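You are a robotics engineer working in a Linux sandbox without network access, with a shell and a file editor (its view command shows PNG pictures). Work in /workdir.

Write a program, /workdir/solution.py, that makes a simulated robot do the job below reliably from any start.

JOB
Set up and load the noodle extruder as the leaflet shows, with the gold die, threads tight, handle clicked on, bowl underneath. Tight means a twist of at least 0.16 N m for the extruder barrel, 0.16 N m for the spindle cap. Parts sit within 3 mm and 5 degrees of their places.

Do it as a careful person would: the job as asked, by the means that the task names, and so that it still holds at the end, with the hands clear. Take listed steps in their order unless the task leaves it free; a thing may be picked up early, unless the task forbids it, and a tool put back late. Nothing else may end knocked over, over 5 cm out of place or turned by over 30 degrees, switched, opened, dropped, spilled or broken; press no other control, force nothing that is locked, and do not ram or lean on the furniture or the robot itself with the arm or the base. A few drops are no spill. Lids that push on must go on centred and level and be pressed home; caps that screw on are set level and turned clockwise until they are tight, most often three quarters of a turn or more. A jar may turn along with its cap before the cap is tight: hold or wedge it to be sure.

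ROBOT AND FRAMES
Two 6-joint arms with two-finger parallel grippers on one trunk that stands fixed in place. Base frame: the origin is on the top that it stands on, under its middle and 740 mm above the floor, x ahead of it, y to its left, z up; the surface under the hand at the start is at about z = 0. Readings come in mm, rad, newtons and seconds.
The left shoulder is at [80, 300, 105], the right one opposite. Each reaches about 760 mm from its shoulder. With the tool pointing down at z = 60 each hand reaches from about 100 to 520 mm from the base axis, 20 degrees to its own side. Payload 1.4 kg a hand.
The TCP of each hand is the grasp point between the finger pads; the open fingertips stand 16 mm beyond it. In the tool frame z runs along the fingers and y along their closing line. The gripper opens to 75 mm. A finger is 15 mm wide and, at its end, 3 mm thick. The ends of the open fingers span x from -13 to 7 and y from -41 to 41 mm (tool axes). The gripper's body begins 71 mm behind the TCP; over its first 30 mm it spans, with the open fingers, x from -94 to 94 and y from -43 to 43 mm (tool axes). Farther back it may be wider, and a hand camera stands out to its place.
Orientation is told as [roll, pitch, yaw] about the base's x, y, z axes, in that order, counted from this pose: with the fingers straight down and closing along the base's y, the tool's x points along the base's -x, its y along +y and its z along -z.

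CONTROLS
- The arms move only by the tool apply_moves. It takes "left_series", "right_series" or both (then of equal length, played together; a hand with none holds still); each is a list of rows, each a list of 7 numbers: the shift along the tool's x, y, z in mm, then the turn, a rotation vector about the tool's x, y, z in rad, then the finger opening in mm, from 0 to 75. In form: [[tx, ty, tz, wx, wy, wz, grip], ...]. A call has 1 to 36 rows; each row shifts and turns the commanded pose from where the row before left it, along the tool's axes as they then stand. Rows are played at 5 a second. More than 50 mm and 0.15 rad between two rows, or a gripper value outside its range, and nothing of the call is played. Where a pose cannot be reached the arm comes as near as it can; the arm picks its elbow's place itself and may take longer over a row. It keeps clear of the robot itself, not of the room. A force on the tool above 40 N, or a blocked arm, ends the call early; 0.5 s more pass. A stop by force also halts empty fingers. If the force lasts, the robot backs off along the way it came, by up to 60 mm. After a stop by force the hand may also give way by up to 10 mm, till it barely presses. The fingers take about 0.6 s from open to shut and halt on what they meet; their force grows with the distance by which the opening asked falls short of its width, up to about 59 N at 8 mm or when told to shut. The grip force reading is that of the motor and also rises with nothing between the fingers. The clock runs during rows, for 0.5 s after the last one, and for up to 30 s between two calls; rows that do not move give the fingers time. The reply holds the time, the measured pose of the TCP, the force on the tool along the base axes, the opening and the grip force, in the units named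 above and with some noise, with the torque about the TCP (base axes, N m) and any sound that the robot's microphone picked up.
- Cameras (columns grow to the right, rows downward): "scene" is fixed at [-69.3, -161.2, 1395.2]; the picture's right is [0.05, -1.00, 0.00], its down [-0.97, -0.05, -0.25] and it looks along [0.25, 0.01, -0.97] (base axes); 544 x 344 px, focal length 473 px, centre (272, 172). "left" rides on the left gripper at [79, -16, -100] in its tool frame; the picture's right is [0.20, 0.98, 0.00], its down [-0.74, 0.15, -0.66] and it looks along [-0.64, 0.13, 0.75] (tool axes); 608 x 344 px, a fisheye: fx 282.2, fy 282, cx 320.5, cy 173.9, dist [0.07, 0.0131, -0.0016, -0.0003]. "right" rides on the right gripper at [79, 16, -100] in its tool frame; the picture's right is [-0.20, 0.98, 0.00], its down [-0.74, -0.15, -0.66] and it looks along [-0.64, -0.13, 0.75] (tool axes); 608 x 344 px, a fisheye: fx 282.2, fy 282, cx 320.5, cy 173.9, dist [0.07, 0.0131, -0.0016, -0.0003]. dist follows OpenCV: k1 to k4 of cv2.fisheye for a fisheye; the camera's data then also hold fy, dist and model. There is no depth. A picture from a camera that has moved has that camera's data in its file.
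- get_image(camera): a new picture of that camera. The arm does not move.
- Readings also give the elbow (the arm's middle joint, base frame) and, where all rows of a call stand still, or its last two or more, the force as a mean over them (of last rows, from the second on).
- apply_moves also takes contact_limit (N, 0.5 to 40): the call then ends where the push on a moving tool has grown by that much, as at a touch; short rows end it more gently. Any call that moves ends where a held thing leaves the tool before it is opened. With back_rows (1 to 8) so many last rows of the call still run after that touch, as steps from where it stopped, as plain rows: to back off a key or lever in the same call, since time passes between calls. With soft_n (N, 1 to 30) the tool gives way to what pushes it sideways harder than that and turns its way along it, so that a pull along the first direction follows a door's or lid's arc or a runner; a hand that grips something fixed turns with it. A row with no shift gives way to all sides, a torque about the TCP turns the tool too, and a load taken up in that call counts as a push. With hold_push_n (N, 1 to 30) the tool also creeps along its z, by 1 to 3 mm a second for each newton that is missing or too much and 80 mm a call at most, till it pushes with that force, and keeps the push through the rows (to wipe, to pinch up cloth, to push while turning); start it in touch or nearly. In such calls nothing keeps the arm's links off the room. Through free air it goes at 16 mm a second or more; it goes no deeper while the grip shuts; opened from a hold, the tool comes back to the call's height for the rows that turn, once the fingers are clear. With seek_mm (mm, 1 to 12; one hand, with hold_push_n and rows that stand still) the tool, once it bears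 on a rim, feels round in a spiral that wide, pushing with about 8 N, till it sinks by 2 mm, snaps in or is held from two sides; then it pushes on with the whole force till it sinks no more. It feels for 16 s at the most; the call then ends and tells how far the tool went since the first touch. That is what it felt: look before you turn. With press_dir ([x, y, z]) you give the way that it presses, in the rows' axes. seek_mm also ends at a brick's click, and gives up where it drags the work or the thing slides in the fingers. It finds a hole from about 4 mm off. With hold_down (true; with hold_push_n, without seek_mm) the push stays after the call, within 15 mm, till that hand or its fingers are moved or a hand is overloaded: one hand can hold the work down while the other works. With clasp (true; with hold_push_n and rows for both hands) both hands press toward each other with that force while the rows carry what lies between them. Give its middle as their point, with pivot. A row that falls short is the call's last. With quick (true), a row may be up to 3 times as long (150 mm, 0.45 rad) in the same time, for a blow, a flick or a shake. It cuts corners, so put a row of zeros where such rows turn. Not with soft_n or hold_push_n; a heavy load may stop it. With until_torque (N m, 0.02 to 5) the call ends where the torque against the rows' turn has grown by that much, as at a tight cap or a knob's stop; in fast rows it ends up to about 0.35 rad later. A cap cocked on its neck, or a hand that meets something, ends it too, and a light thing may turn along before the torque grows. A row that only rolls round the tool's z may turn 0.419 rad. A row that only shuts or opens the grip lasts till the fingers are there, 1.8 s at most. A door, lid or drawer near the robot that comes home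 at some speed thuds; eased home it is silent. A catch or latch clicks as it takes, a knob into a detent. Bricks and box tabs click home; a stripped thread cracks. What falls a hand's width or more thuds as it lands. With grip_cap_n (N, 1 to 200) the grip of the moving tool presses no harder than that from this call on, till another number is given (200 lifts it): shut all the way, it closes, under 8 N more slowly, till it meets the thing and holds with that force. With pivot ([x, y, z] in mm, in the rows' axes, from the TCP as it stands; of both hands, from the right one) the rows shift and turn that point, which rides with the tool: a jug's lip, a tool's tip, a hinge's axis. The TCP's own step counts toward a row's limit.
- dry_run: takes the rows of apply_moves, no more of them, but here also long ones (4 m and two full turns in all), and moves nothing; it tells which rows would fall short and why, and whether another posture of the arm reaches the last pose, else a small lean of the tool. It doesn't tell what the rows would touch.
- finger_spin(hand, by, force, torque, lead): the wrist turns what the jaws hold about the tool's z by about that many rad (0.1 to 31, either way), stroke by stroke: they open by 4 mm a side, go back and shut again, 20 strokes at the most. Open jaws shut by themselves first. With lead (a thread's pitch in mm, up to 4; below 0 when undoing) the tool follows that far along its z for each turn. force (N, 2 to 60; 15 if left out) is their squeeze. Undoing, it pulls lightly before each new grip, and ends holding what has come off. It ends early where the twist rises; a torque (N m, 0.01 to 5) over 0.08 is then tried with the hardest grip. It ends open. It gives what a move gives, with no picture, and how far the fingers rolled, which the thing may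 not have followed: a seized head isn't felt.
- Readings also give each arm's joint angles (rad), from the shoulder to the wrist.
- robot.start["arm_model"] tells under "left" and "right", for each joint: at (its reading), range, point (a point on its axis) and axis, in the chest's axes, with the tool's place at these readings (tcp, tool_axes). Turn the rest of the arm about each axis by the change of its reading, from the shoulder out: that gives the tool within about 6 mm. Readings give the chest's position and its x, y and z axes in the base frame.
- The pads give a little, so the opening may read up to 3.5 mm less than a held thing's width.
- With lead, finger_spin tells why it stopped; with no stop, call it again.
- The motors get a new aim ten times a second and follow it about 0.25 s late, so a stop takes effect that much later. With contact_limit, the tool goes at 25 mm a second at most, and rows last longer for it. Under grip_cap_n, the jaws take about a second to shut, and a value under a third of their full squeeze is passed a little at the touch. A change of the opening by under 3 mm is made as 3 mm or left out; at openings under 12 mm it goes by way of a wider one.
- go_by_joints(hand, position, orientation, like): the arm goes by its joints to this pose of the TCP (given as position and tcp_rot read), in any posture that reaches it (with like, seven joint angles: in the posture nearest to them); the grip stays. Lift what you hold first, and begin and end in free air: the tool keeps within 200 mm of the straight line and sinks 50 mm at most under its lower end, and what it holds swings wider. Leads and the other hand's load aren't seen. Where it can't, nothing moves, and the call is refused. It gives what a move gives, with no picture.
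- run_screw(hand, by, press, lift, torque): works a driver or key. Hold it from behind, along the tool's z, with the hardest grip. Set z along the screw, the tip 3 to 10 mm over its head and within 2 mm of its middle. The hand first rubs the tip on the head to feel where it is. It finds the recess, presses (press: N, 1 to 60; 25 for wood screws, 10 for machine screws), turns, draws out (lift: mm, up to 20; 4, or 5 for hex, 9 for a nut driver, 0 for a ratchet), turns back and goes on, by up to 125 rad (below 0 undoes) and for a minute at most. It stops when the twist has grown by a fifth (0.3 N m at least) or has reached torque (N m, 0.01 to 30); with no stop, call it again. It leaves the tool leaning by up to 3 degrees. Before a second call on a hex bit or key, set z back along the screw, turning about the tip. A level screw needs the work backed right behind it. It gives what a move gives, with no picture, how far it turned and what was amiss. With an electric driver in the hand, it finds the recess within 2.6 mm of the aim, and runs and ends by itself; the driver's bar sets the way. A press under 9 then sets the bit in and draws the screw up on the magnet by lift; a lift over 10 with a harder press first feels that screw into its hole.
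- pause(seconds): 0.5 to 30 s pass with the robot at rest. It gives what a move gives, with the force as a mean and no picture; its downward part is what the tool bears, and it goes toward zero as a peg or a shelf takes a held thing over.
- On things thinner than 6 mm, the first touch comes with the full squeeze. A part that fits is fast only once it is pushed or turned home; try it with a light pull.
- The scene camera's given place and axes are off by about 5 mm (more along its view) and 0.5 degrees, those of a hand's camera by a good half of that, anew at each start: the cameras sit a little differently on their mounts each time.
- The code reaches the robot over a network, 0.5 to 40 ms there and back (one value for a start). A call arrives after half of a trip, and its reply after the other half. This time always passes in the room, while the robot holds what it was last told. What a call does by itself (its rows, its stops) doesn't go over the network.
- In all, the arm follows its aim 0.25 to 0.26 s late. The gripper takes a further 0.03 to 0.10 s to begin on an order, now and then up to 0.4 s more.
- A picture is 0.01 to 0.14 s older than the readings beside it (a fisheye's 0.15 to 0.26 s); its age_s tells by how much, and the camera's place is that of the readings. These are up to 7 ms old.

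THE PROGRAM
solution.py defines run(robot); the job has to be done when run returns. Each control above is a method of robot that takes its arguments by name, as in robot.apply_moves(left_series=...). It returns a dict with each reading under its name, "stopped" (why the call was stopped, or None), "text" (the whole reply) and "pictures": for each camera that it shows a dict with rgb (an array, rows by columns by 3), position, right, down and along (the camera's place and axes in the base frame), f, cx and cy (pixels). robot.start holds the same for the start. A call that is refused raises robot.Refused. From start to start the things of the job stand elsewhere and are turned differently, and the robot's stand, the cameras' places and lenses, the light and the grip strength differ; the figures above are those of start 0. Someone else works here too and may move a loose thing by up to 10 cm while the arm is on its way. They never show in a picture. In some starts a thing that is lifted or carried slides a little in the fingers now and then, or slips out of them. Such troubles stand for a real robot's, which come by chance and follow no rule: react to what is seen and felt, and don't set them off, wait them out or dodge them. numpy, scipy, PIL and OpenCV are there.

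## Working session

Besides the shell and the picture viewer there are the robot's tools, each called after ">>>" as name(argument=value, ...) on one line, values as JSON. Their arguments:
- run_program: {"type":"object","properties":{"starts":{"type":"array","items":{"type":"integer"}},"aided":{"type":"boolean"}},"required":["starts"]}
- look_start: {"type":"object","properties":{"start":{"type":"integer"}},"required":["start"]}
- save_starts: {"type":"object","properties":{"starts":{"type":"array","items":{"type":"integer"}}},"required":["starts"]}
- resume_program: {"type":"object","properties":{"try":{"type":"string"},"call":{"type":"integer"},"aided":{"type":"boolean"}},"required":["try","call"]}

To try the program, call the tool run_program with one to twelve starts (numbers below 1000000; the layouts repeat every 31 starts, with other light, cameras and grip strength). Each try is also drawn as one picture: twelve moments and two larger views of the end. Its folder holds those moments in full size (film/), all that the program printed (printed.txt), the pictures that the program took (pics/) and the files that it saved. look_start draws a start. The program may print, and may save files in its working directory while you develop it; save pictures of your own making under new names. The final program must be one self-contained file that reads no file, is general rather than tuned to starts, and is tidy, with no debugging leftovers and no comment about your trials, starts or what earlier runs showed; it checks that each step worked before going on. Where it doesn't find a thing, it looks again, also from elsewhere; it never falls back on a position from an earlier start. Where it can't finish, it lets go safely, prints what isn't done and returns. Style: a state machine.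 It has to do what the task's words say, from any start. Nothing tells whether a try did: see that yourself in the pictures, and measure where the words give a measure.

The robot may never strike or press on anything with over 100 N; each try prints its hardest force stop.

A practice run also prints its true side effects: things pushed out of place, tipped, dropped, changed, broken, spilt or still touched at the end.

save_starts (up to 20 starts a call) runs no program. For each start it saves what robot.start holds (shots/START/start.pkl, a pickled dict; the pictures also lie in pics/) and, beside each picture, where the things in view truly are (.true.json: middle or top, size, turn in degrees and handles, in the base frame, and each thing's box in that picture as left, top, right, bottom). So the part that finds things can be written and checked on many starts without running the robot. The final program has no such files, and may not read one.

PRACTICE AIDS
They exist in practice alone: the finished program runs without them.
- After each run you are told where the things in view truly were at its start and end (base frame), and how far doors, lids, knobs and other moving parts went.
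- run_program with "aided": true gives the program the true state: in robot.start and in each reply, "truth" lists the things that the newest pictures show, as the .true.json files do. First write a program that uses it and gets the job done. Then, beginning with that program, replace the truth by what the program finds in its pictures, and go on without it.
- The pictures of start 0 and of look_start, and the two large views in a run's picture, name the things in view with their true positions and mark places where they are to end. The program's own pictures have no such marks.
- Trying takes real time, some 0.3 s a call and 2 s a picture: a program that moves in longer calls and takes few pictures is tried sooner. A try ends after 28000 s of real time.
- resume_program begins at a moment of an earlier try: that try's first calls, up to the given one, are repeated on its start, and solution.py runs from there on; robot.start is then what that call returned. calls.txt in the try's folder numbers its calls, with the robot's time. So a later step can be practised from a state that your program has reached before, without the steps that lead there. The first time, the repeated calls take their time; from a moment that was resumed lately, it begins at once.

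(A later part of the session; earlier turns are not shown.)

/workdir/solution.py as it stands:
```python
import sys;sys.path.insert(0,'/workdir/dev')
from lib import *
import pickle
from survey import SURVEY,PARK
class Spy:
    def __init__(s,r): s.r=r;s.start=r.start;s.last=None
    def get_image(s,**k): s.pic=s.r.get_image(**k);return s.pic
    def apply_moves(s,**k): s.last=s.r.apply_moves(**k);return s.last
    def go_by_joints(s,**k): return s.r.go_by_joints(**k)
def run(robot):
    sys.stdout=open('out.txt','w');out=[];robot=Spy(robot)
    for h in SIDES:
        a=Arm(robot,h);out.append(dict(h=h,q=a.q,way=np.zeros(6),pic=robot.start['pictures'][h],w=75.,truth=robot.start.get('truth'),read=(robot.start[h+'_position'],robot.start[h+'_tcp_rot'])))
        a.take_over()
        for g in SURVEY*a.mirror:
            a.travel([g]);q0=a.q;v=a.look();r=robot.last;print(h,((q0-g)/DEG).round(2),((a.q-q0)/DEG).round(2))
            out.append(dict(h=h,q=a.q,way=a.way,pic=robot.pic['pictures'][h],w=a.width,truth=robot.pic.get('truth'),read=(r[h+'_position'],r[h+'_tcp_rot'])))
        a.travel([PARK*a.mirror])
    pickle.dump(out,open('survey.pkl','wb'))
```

```bash
cd /workdir; cat dev/pl.py; cat runs/023_start0/solution.py; cut -c1-200 runs/023_start0/out.txt | head -70; grep -E "mv|pic" runs/025_start0/out.txt | cut -c1-170
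```

```text
from ex import *
def hull(h,o):
    P=[]
    for s in (-1,1):
        for x,dy,z,r in [(4,1.5,14,2),(-5,1.5,14,2),(2,3,0,4),(-14,3,0,4),(0,6,-17,7),(-28,5,-17,6),(-4,11,-38,11),(-30,11,-40,11),(-55,11,-46,11),(-85,12,-55,13),(-5,12,-54,13)]: P.append((x,s*(o/2+dy),z,r))
        P+=[(x,s*30,-74,15) for x in (-82,-44,-6)]
    P+=[(x,0,-74,15) for x in (-82,-44,-6)]+[(-44,0,z,31) for z in (-105,-135,-165,-190)]+[(88,-18*SIDE[h],-110,22),(45,-9*SIDE[h],-120,14),(10,0,-122,14)]
    return np.array(P,float)
def sdbox(P,M,lo,hi):
    q=np.abs(tf(inv(M),P)-(np.add(lo,hi))/2)-np.subtract(hi,lo)/2;return np.linalg.norm(np.maximum(q,0),axis=1)+np.minimum(q.max(1),0)
def sdcyl(P,M,r,z0,z1):
    p=tf(inv(M),P);q=np.c_[np.hypot(p[:,0],p[:,1])-r,np.abs(p[:,2]-(z0+z1)/2)-(z1-z0)/2];return np.linalg.norm(np.maximum(q,0),axis=1)+np.minimum(q.max(1),0)
ST=T(rz(np.radians(-90.8)),[305,-34.1,0])
def clear(h,M,o,extra=()):
    H=hull(h,o);P=tf(M,H[:,:3]);d=[P[:,2],sdbox(P,ST,[-90,-75,0],[90,65,15]),sdbox(P,ST,[-80,-34,15],[80,34,82]),sdbox(P,T(rz(np.radians(-95)),[309,247,0]),[-165,-65,0],[165,65,8]),sdbox(P,T(rz(np.radians(-90)),[300,-345,0]),[-165,-65,0],[165,65,8])]+[sdcyl(P,*x) for x in extra]
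    return (np.min(d,0)-H[:,3]).min()
def axpose(c,ax,h):
    z=np.array(ax,float);z/=np.linalg.norm(z);y=np.cross([0,0,1.],z);y/=np.linalg.norm(y);return T(np.c_[np.cross(y,z),y,z],np.array(c)-z*h/2)
def grasp(hh,th,ph,flip,gz=4): return tr(0,0,hh)@lean(ph,th,[0,0,0],flip)@tr(0,0,-gz)
BAR=axpose([355,121,36],[-.08,1,-.09],78);CAP=axpose([241,127,24],[.96,.08,-.26],92)
if 0:
  for name,M,hh,zg,ex in (('bar',BAR,55,81.4+8,[(CAP,29,0,27),(CAP,5,0,92),(tr(439,204,0),22,0,0)]),('cap',CAP,14,155,[])):
    print(name)
    for th in (30,45,60,70,80):
      for flip in (0,1):
        g=lambda ph:M@grasp(hh,th,ph,flip)
        pk=[(ph,round(clear('left',g(ph),75,ex))) for ph in range(-60,61,10) if marg('left',g(ph))>.05 and clear('left',g(ph),75,ex)>2]
        pl=''.join('#' if marg('left',P)>.05 and clear('left',P,70)>4 else '.' for az in range(-180,180,10) for P in [tr(305,-34.1,zg)@grasp(hh,th,az,flip)])
        print(th,flip,pl,pk)
def seg(P,a,b):
    t=np.clip((P-a)@(b-a)/((b-a)@(b-a)),0,1);return np.linalg.norm(P-a-t[:,None]*(b-a),axis=1)
def selfc(h,M):
    a=ik(h,M);_,J=fk(h,a,True);H=hull(h,75);P=tf(M,H[:,:3]);b=np.array([60,300*SIDE[h],0.])
    return (np.min([seg(P,b,b+[0,0,60])-70,seg(P,J[0]-rz(a[0])@[0,25,0],J[0]+rz(a[0])@[0,25,0])-48,seg(P,J[0],J[1])-45],0)-H[:,3]).min()
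def best(h,f,angles,o=75,extra=()):
    def sc(a):
        Ms=f(a);m=min(marg(h,M) for M in Ms)
        return -99 if m<.03 else min(m*100,*[selfc(h,M) for M in Ms],*[clear(h,M,o,extra) for M in Ms])+m
    a=max(angles,key=sc);print('best',a,sc(a));return a
def about(c,R,d=(0,0,0)): c=np.array(c,float);return T(R,c-R@c+d)
def funnel(C,c,u,alpha=10,off=4,pull=6,up=4,R=27,deep=3,end=12):
    """C: command with the part level and centred, its mouth `up` above the rim at c"""
    u=np.array(u,float);ax=np.cross([0,0,1.],u);z=np.array([0,0,1.]);c=np.array(c,float)+z*up;rad=np.radians
    D=lambda a,x,h:about(c,rv(ax*rad(a)),u*x+z*(h-up))@C
    keys=[D(alpha,off,up+R*np.sin(rad(alpha))),D(alpha,off,-deep),D(alpha,-pull,-deep),D(-1,-pull,-deep-5),D(0,0,-end)]
    out=[];M=C
    for K in keys: out.append(line(M,K,2.0,.03));M=K
    return out
def quiet(e,name,h):
    import io,contextlib
    with contextlib.redirect_stdout(io.StringIO()): t=truth(e,name,h)
    return t['centre'],t['tilt']
KP=np.array([80,80,80,10,10,10.])
def jac(h,a,pt=None):
    M=fk(h,a);J=[];p=np.zeros(3) if pt is None else pt
    for i in range(6):
        d=np.zeros(6);d[i]=1e-5;N=fk(h,a+d);J.append(np.r_[(tf(N,p)-tf(M,p))/1e3,lg(N[:3,:3]@M[:3,:3].T)]/1e-5)
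    return np.array(J).T
def pushed(h,N,F,pt):
    a=ik(h,N);return fk(h,a+jac(h,a,pt)[:3].T@np.array(F,float)/KP)
import sys;sys.path.insert(0,'/workdir/dev')
from pl import *
def run(robot):
    e=E(robot,state('022_start0',17))
    try:
        L,R='left','right';rad=np.radians;A=range(-180,180,10)
        ring=np.array([*truth(e,'barrel')['centre'][:2],0.]);print(ring)
        e.sync(L,e.at(L));C=pushed(L,e.cmd[L],[0,0,-1.5],np.zeros(3))
        e.raw(L,[spin(C,ring,-rad(j*5)) for j in range(0,13)]);truth(e,'cap',L)
        e.sync(L,e.at(L));e.hold(L,2,grip=75);truth(e,'cap',L);e.gol(L,e.at(L)@tr(0,0,-60))
        ring=np.array([*truth(e,'barrel')['centre'][:2],0.]);g=grasp(14,38,0,0,3);P=lambda az,z=153:T(rz(rad(az)),ring+[0,0,z])@g
        print([az for az in A if marg(L,P(az))>.04])
        a0,a1=10,-110
        e.goj(L,P(a1)@tr(0,0,-50));e.gol(L,P(a1))
        for k in range(7):
            e.raw(L,[solve(L,P(a)) for a in np.linspace(a1,a0,17)],grip=75);e.hold(L,1,grip=0,grip_cap_n=12)
            for b in (0,1,2):
                e.raw(L,[solve(L,P(a)) for a in np.linspace(a0-40*b,a0-40*b-40,9)[1:]]);print('##',k,e.last['left_torque'],e.last['left_force'])
            print('##',truth(e,'cap',L));e.hold(L,1,grip=75)
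    finally: e.save()
1 pic left  [('barrel', [305.0, -34.0, 120.0], 162.0, 0)]
[305. -34.   0.]
2 sync l t326 at [303.5 -33.  171.3] e [-0.1 -0.4  0.8] [-0.2 -0.1 -0.1] F [ 0.2  0.  -0.5] T [0.0, -0.01, 0.03] w 56.8 27.7  
3 mv l t329 at [304.5 -30.1 171. ] e [ 3.3 -8.  10. ] [-2.2 -2.6 -0.1] F [-0.5 -4.6 -3.4] T [-0.1, -0.04, 0.12] w 56.8 27.6  
4 pic left  [('le cap', [304.0, -31.0, 200.0], 88.0, 3)]
5 sync l t330 at [305.  -31.1 171.6] e [ 0.5 -0.9  0.5] [-0.1 -0.2 -0.1] F [-0.1  0.3 -0.4] T [0.06, 0.05, -0.04] w 56.8 28.2  
6 mv l t331 at [304.8 -30.8 170.8] e [ 0.5 -0.8  0.3] [-0.2 -0.2 -0.1] F [ 0.8 -0.9  1. ] T [0.05, 0.05, 0.05] w 74.8 0.0  
7 pic left  [('le cap', [305.0, -34.0, 199.0], 88.0, 0)]
8 mv l t332 at [297.2  26.1 188.8] e [2.  0.4 0.5] [-0.1  0.2  0.2] F [ 0.  -2.8 -0.9] T [-0.02, -0.04, 0.07] w 74.8 0.0  
9 pic left  [('barrel', [305.0, -34.0, 120.0], 162.0, 0)]
[-120, -110, -100, -90, -80, -70, -60, -50, -40, -30, -20, -10, 0, 10, 20]
10 mv l t335 at [314.9  -3.  209.8] e [-1.3  0.4  0.7] [-0.2  0.1  0.3] F [-2.3  2.8 -3.1] T [-0.09, 0.04, -0.02] w 74.8 0.1  
11 mv l t336 at [306.6 -32.6 171. ] e [ 1.4 -0.2  1.6] [-0.3 -0.1 -0. ] F [ 3.4 -0.8  2.3] T [-0.02, 0.02, -0.01] w 74.8 0.1  
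12 mv l t340 at [302.6 -32.9 169.1] e [-0.6  1.8 -0.4] [-0.2  0.4 -0.2] F [-1.2  5.7 -3.1] T [-0.06, 0.0, -0.06] w 74.8 0.2  
13 mv l t342 at [304.  -33.3 170. ] e [0.5 0.7 0.3] [-0.1  0.1  0.1] F [-0.2  1.6 -0.5] T [0.04, 0.02, -0.06] w 56.8 12.0  
14 mv l t344 at [303.8 -32.8 169.4] e [ 0.9  0.  -0.1] [0.  0.1 0.7] F [-0.6  1.3 -1.5] T [-0.07, 0.02, 0.03] w 56.8 11.6  
## 0 [-0.07, 0.02, 0.03] [-0.6, 1.3, -1.5]
15 mv l t347 at [305.3 -31.7 169.3] e [ 0.6  0.4 -0.2] [-0.1 -0.1  0.7] F [ 2.8 -3.5  1. ] T [-0.08, 0.02, 0.12] w 56.8 11.0  
## 0 [-0.08, 0.02, 0.12] [2.8, -3.5, 1.0]
16 mv l t349 at [305.2 -31.7 168.4] e [-0.2  0.3 -0.4] [-0.  -0.2  1. ] F [ 1.8 -2.3  0.2] T [0.13, 0.23, 0.14] w 56.8 11.6  
## 0 [0.13, 0.23, 0.14] [1.8, -2.3, 0.2]
17 pic left  [('le cap', [305.0, -34.0, 198.0], -30.0, 0)]
## {'name': 'spindle cap', 'centre': [305.0, -34.0, 198.0], 'size': [58.0, 58.0, 92.0], 'yaw': -30.0, 'tilt': 0, 'foot_top_z': [152.0, 244.0]}
18 mv l t350 at [304.2 -31.6 169.2] e [-1.1  1.2 -0.5] [ 0.1 -0.3  0.5] F [-3.   1.9 -2.3] T [0.03, 0.0, 0.05] w 74.8 0.0  
19 mv l t354 at [302.4 -34.7 170.9] e [-0.9 -0.3  1. ] [-0.3  0.  -0.3] F [-2.3  9.7 -5. ] T [-0.08, 0.03, -0.08] w 74.8 0.1  
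20 mv l t356 at [302.5 -33.7 170.4] e [-0.5  0.5  1.1] [-0.1 -0.  -0.1] F [ 0.3 -0.9  0.5] T [0.11, 0.09, 0.04] w 57.6 11.1  
21 mv l t358 at [303.1 -32.9 170. ] e [-0.7  0.1  0.7] [-0.  -0.1  1. ] F [-1.5  1.5 -0.2] T [-0.2, 0.07, 0.05] w 57.6 11.4  
## 1 [-0.2, 0.07, 0.05] [-1.5, 1.5, -0.2]
22 mv l t361 at [304.3 -31.7 170.1] e [0.2 0.9 0.4] [-0.3 -0.2  0.8] F [-2.9  2.7 -1.8] T [-0.02, 0.01, 0.11] w 57.6 10.8  
## 1 [-0.02, 0.01, 0.11] [-2.9, 2.7, -1.8]
23 mv l t363 at [304.4 -31.8 169. ] e [-1.   0.3  0.2] [ 0.  -0.1  0.6] F [ 0.4 -0.1  0.1] T [-0.03, 0.19, 0.0] w 57.6 10.7  
## 1 [-0.03, 0.19, 0.0] [0.4, -0.1, 0.1]
24 pic left  [('le cap', [305.0, -34.0, 197.0], -149.0, 0)]
## {'name': 'spindle cap', 'centre': [305.0, -34.0, 197.0], 'size': [58.0, 58.0, 92.0], 'yaw': -149.0, 'tilt': 0, 'foot_top_z': [151.0, 243.0]}
25 mv l t364 at [305.4 -31.6 169.2] e [-0.3  0.4  0.5] [ 0.1 -0.2  0.3] F [-3.6  2.5 -2.6] T [0.0, -0.02, 0.03] w 74.8 0.1  
26 mv l t368 at [303.5 -34.9 171.2] e [ 0.3 -0.5  1.4] [-0.1  0.1 -0.3] F [-1.3  6.6 -3.5] T [-0.05, 0.01, -0.07] w 74.8 0.1  
27 mv l t370 at [303.8 -33.2 171.2] e [0.5 0.9 1.7] [0.3 0.1 0.2] F [ 0.2 -0.8  1. ] T [0.14, 0.02, 0.06] w 58.0 12.3  
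28 mv l t372 at [304.  -32.7 170.9] e [0.7 0.5 1.4] [0.5 0.1 1. ] F [ 0.4 -2.2  1.6] T [-0.13, 0.1, 0.08] w 58.0 11.8  
## 2 [-0.13, 0.1, 0.08] [0.4, -2.2, 1.6]
29 mv l t375 at [305.1 -31.9 169.8] e [0.9 0.5 0.9] [-0.2 -0.3  0.7] F [-6.   4.3  0.4] T [0.02, -0.1, 0.14] w 58.0 12.4  
## 2 [0.02, -0.1, 0.14] [-6.0, 4.3, 0.4]
30 mv l t377 at [305.1 -32.2 170.1] e [-0.4  0.2  0.7] [ 0.3 -0.4  0.6] F [-5.9  1.9 -0.3] T [0.06, 0.03, 0.12] w 57.8 12.0  
## 2 [0.06, 0.03, 0.12] [-5.9, 1.9, -0.3]
31 pic left  [('le cap', [305.0, -34.0, 196.0], 91.0, 0)]
## {'name': 'spindle cap', 'centre': [305.0, -34.0, 196.0], 'size': [58.0, 58.0, 92.0], 'yaw': 91.0, 'tilt': 0, 'foot_top_z': [150.0, 242.0]}
32 mv l t378 at [304.9 -32.1 169.8] e [-0.6  0.   0.9] [ 0.5 -0.3  0.6] F [ 0.   0.  -0.5] T [0.01, 0.03, 0.0] w 74.8 0.0  
33 mv l t382 at [303.7 -34.5 170.6] e [0.8 0.2 0.9] [-0.1  0.  -0.1] F [ 0.7  0.7 -1.3] T [-0.06, 0.0, -0.05] w 74.8 0.0  
34 mv l t385 at [304.  -33.4 170.5] e [1.1 0.7 1.2] [-0.1  0.   0.1] F [-0.8  2.5 -0.6] T [-0.06, -0.02, 0.02] w 57.2 12.3  
35 mv l t387 at [304.6 -33.3 170.1] e [ 1.2 -0.4  1. ] [-0.   0.   0.8] F [ 2.2 -4.5  3.1] T [-0.08, 0.14, 0.11] w 57.2 11.8  
## 3 [-0.08, 0.14, 0.11] [2.2, -4.5, 3.1]
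36 mv l t389 at [304.6 -33.3 169.6] e [ 0.1 -1.2  0.8] [ 0.1 -0.1  0.5] F [-2.1  3.3 -5.3] T [-0.08, 0.05, 0.01] w 57.2 11.0  
## 3 [-0.08, 0.05, 0.01] [-2.1, 3.3, -5.3]
37 mv l t391 at [305.1 -32.6 169. ] e [-0.3 -0.5  0.1] [ 0.1 -0.2  0.6] F [-4.8  2.3 -0.8] T [0.05, 0.0, 0.1] w 57.2 11.3  
## 3 [0.05, 0.0, 0.1] [-4.8, 2.3, -0.8]
38 pic left  [('le cap', [305.0, -34.0, 195.0], -29.0, 0)]
## {'name': 'spindle cap', 'centre': [305.0, -34.0, 195.0], 'size': [58.0, 58.0, 92.0], 'yaw': -29.0, 'tilt': 0, 'foot_top_z': [149.0, 241.0]}
39 mv l t392 at [305.5 -33.  170.5] e [-0.4 -1.   1.2] [ 0.  -0.1  0.3] F [-2.3  1.4 -2. ] T [0.0, 0.0, 0.03] w 75.0 0.0  
40 mv l t396 at [302.9 -35.  170.7] e [-0.5 -0.6  1.1] [-0.2  0.1  0. ] F [-2.3  8.1 -5.1] T [-0.04, 0.0, -0.05] w 75.0 0.1  
41 mv l t399 at [302.9 -33.9 170.6] e [-0.3  0.5  1.3] [0.2 0.  0.3] F [-0.3  1.6 -0.3] T [0.01, 0.01, -0.01] w 57.6 12.7  
42 mv l t401 at [303.6 -33.1 170.4] e [0.4 0.3 0.9] [0.3 0.  1.2] F [ 1.9 -3.9  3.1] T [-0.03, 0.05, 0.12] w 57.6 12.3  
## 4 [-0.03, 0.05, 0.12] [1.9, -3.9, 3.1]
43 mv l t403 at [304.2 -32.4 169.2] e [-0.6 -0.3  0.2] [ 0.3 -0.2  0.9] F [-1.   1.3 -0.7] T [-0.12, 0.16, 0.11] w 57.6 12.0  
## 4 [-0.12, 0.16, 0.11] [-1.0, 1.3, -0.7]
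44 mv l t405 at [304.7 -32.4 169.1] e [-1.2 -0.3  0.2] [ 0.3 -0.3  0.9] F [-3.   3.   0.9] T [0.08, 0.1, 0.15] w 57.6 11.4  
## 4 [0.08, 0.1, 0.15] [-3.0, 3.0, 0.9]
45 pic left  [('le cap', [305.0, -34.0, 194.0], -147.0, 0)]
## {'name': 'spindle cap', 'centre': [305.0, -34.0, 194.0], 'size': [58.0, 58.0, 92.0], 'yaw': -147.0, 'tilt': 0, 'foot_top_z': [148.0, 240.0]}
46 mv l t406 at [304.8 -32.7 171.1] e [-0.9 -0.3  1.6] [ 0.  -0.1  0.2] F [-4.3  2.9 -3.2] T [0.03, -0.07, 0.03] w 75.0 0.1  
47 mv l t410 at [302.9 -34.5 171. ] e [-0.2 -0.2  1.5] [-0.4  0.1 -0.1] F [-0.8  5.7 -3.7] T [-0.07, -0.02, -0.06] w 75.0 0.1  
48 mv l t413 at [303.1 -33.6 171.5] e [-0.2  0.5  1.8] [0.3 0.1 0.1] F [-0.5  1.6 -0.1] T [0.05, 0.01, 0.0] w 58.0 11.5  
2 pic right  [('handle', [304.0, -35.0, 254.0], -90.0, 1)]
4 pic right  [('handle', [305.0, -34.0, 254.0], -90.0, 1)]
5 mv r t457 at [299.1 -33.  261.2] e [-0.2 -0.   0.8] [-0.2  0.1 -0. ] F [-0.2 -0.3  0.5] T [-0.01, 0.03, 0.07] w 23.0 46.9  
6 pic right  [('handle', [305.0, -33.0, 252.0], -90.0, 1)]
7 mv r t458 at [298.8 -33.4 257.9] e [-0.5 -0.4  0.4] [-0.3  0.1  0. ] F [0.5 2.7 2.5] T [-0.05, 0.01, -0.02] w 23.0 46.6  
8 pic right  [('handle', [305.0, -34.0, 249.0], -90.0, 1)]
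9 mv r t458 at [298.9 -33.3 253.3] e [-0.5 -0.  -1.1] [-0.6  0.4  0.1] F [3.1 3.9 4. ] T [-0.09, 0.07, 0.04] w 23.0 45.6  
10 pic right  [('handle', [305.0, -33.0, 244.0], -90.0, 2)]
11 mv r t459 at [299.  -33.3 249.8] e [-0.3 -0.4 -0.9] [-0.7  0.4  0. ] F [1.2 2.4 2.4] T [-0.06, 0.01, 0.03] w 23.0 46.6  
12 pic right  [('handle', [305.0, -33.0, 241.0], -90.0, 2)]
13 mv r t460 at [299.2 -33.3 248.4] e [-0.3 -0.4  0.3] [-0.4  0.2  0. ] F [0.6 2.2 2.7] T [-0.04, 0.02, 0.02] w 23.0 46.2  
14 pic right  [('handle', [305.0, -33.0, 240.0], -90.0, 1)]
15 mv r t461 at [298.9 -33.4 247.8] e [4.1 1.3 9.4] [ 1.3 -2.  -0.4] F [0.6 1.8 3.7] T [-0.03, -0.02, -0.01] w 23.0 46.5  
16 pic right  [('handle', [305.0, -33.0, 240.0], -90.0, 1)]
17 mv r t462 at [298.9 -34.  247.7] e [ 8.8  2.9 18. ] [ 2.7 -4.  -0.8] F [-0.9  0.6  5.6] T [0.01, -0.05, -0.05] w 23.0 46.2  
18 pic right  [('handle', [305.0, -33.0, 240.0], -90.0, 1)]
19 mv r t463 at [298.6 -33.2 247.4] e [12.5  5.5 26.1] [ 4.3 -6.1 -0.9] F [0.3 0.6 9.3] T [0.05, -0.03, -0.03] w 23.0 46.7  
20 pic right  [('handle', [305.0, -33.0, 239.0], -90.0, 1)]
21 mv r t464 at [298.4 -33.6 246.2] e [17.5  7.6 34. ] [ 5.8 -8.2 -1.1] F [ 1.1  0.8 11.4] T [0.05, -0.1, -0.02] w 23.0 46.4  
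22 pic right  [('handle', [305.0, -33.0, 239.0], -90.0, 1)]
23 mv r t466 at [298.  -34.2 245.2] e [21.9  9.7 40.8] [  7.  -10.2  -1.3] F [-0.7 -1.  13.9] T [0.04, -0.16, 0.05] w 23.0 46.3  heard: snap
24 pic right  [('handle', [305.0, -34.0, 238.0], -90.0, 1)]
25 mv r t467 at [297.8 -35.2 244.9] e [27.2 11.1 47.8] [  8.4 -12.2  -1.4] F [-0.3 -1.3 14.5] T [0.16, -0.29, -0.06] w 23.0 46.3  
26 pic right  [('handle', [305.0, -34.0, 238.0], -90.0, 1)]
27 mv r t468 at [297.7 -35.4 244. ] e [32.4 14.3 54.3] [  9.6 -14.3  -1.6] F [-2.3 -3.6 15.6] T [0.38, -0.4, 0.08] w 23.0 46.1  
28 pic right  [('handle', [305.0, -34.0, 238.0], -90.0, 1)]
29 mv r t469 at [297.8 -35.2 239.5] e [38.2 17.4 56. ] [ 10.5 -16.1  -1.5] F [-0.8 -3.4 17.4] T [0.14, -0.43, -0.05] w 23.0 46.2  
30 pic right  [('handle', [305.0, -34.0, 238.0], -90.0, 1)]
31 mv r t470 at [297.5 -35.3 238.9] e [43.6 20.5 61.8] [ 12.2 -18.3  -1.6] F [-1.2 -3.  21. ] T [0.15, -0.4, -0.04] w 23.0 46.4  
32 pic right  [('handle', [305.0, -34.0, 238.0], -90.0, 0)]
```

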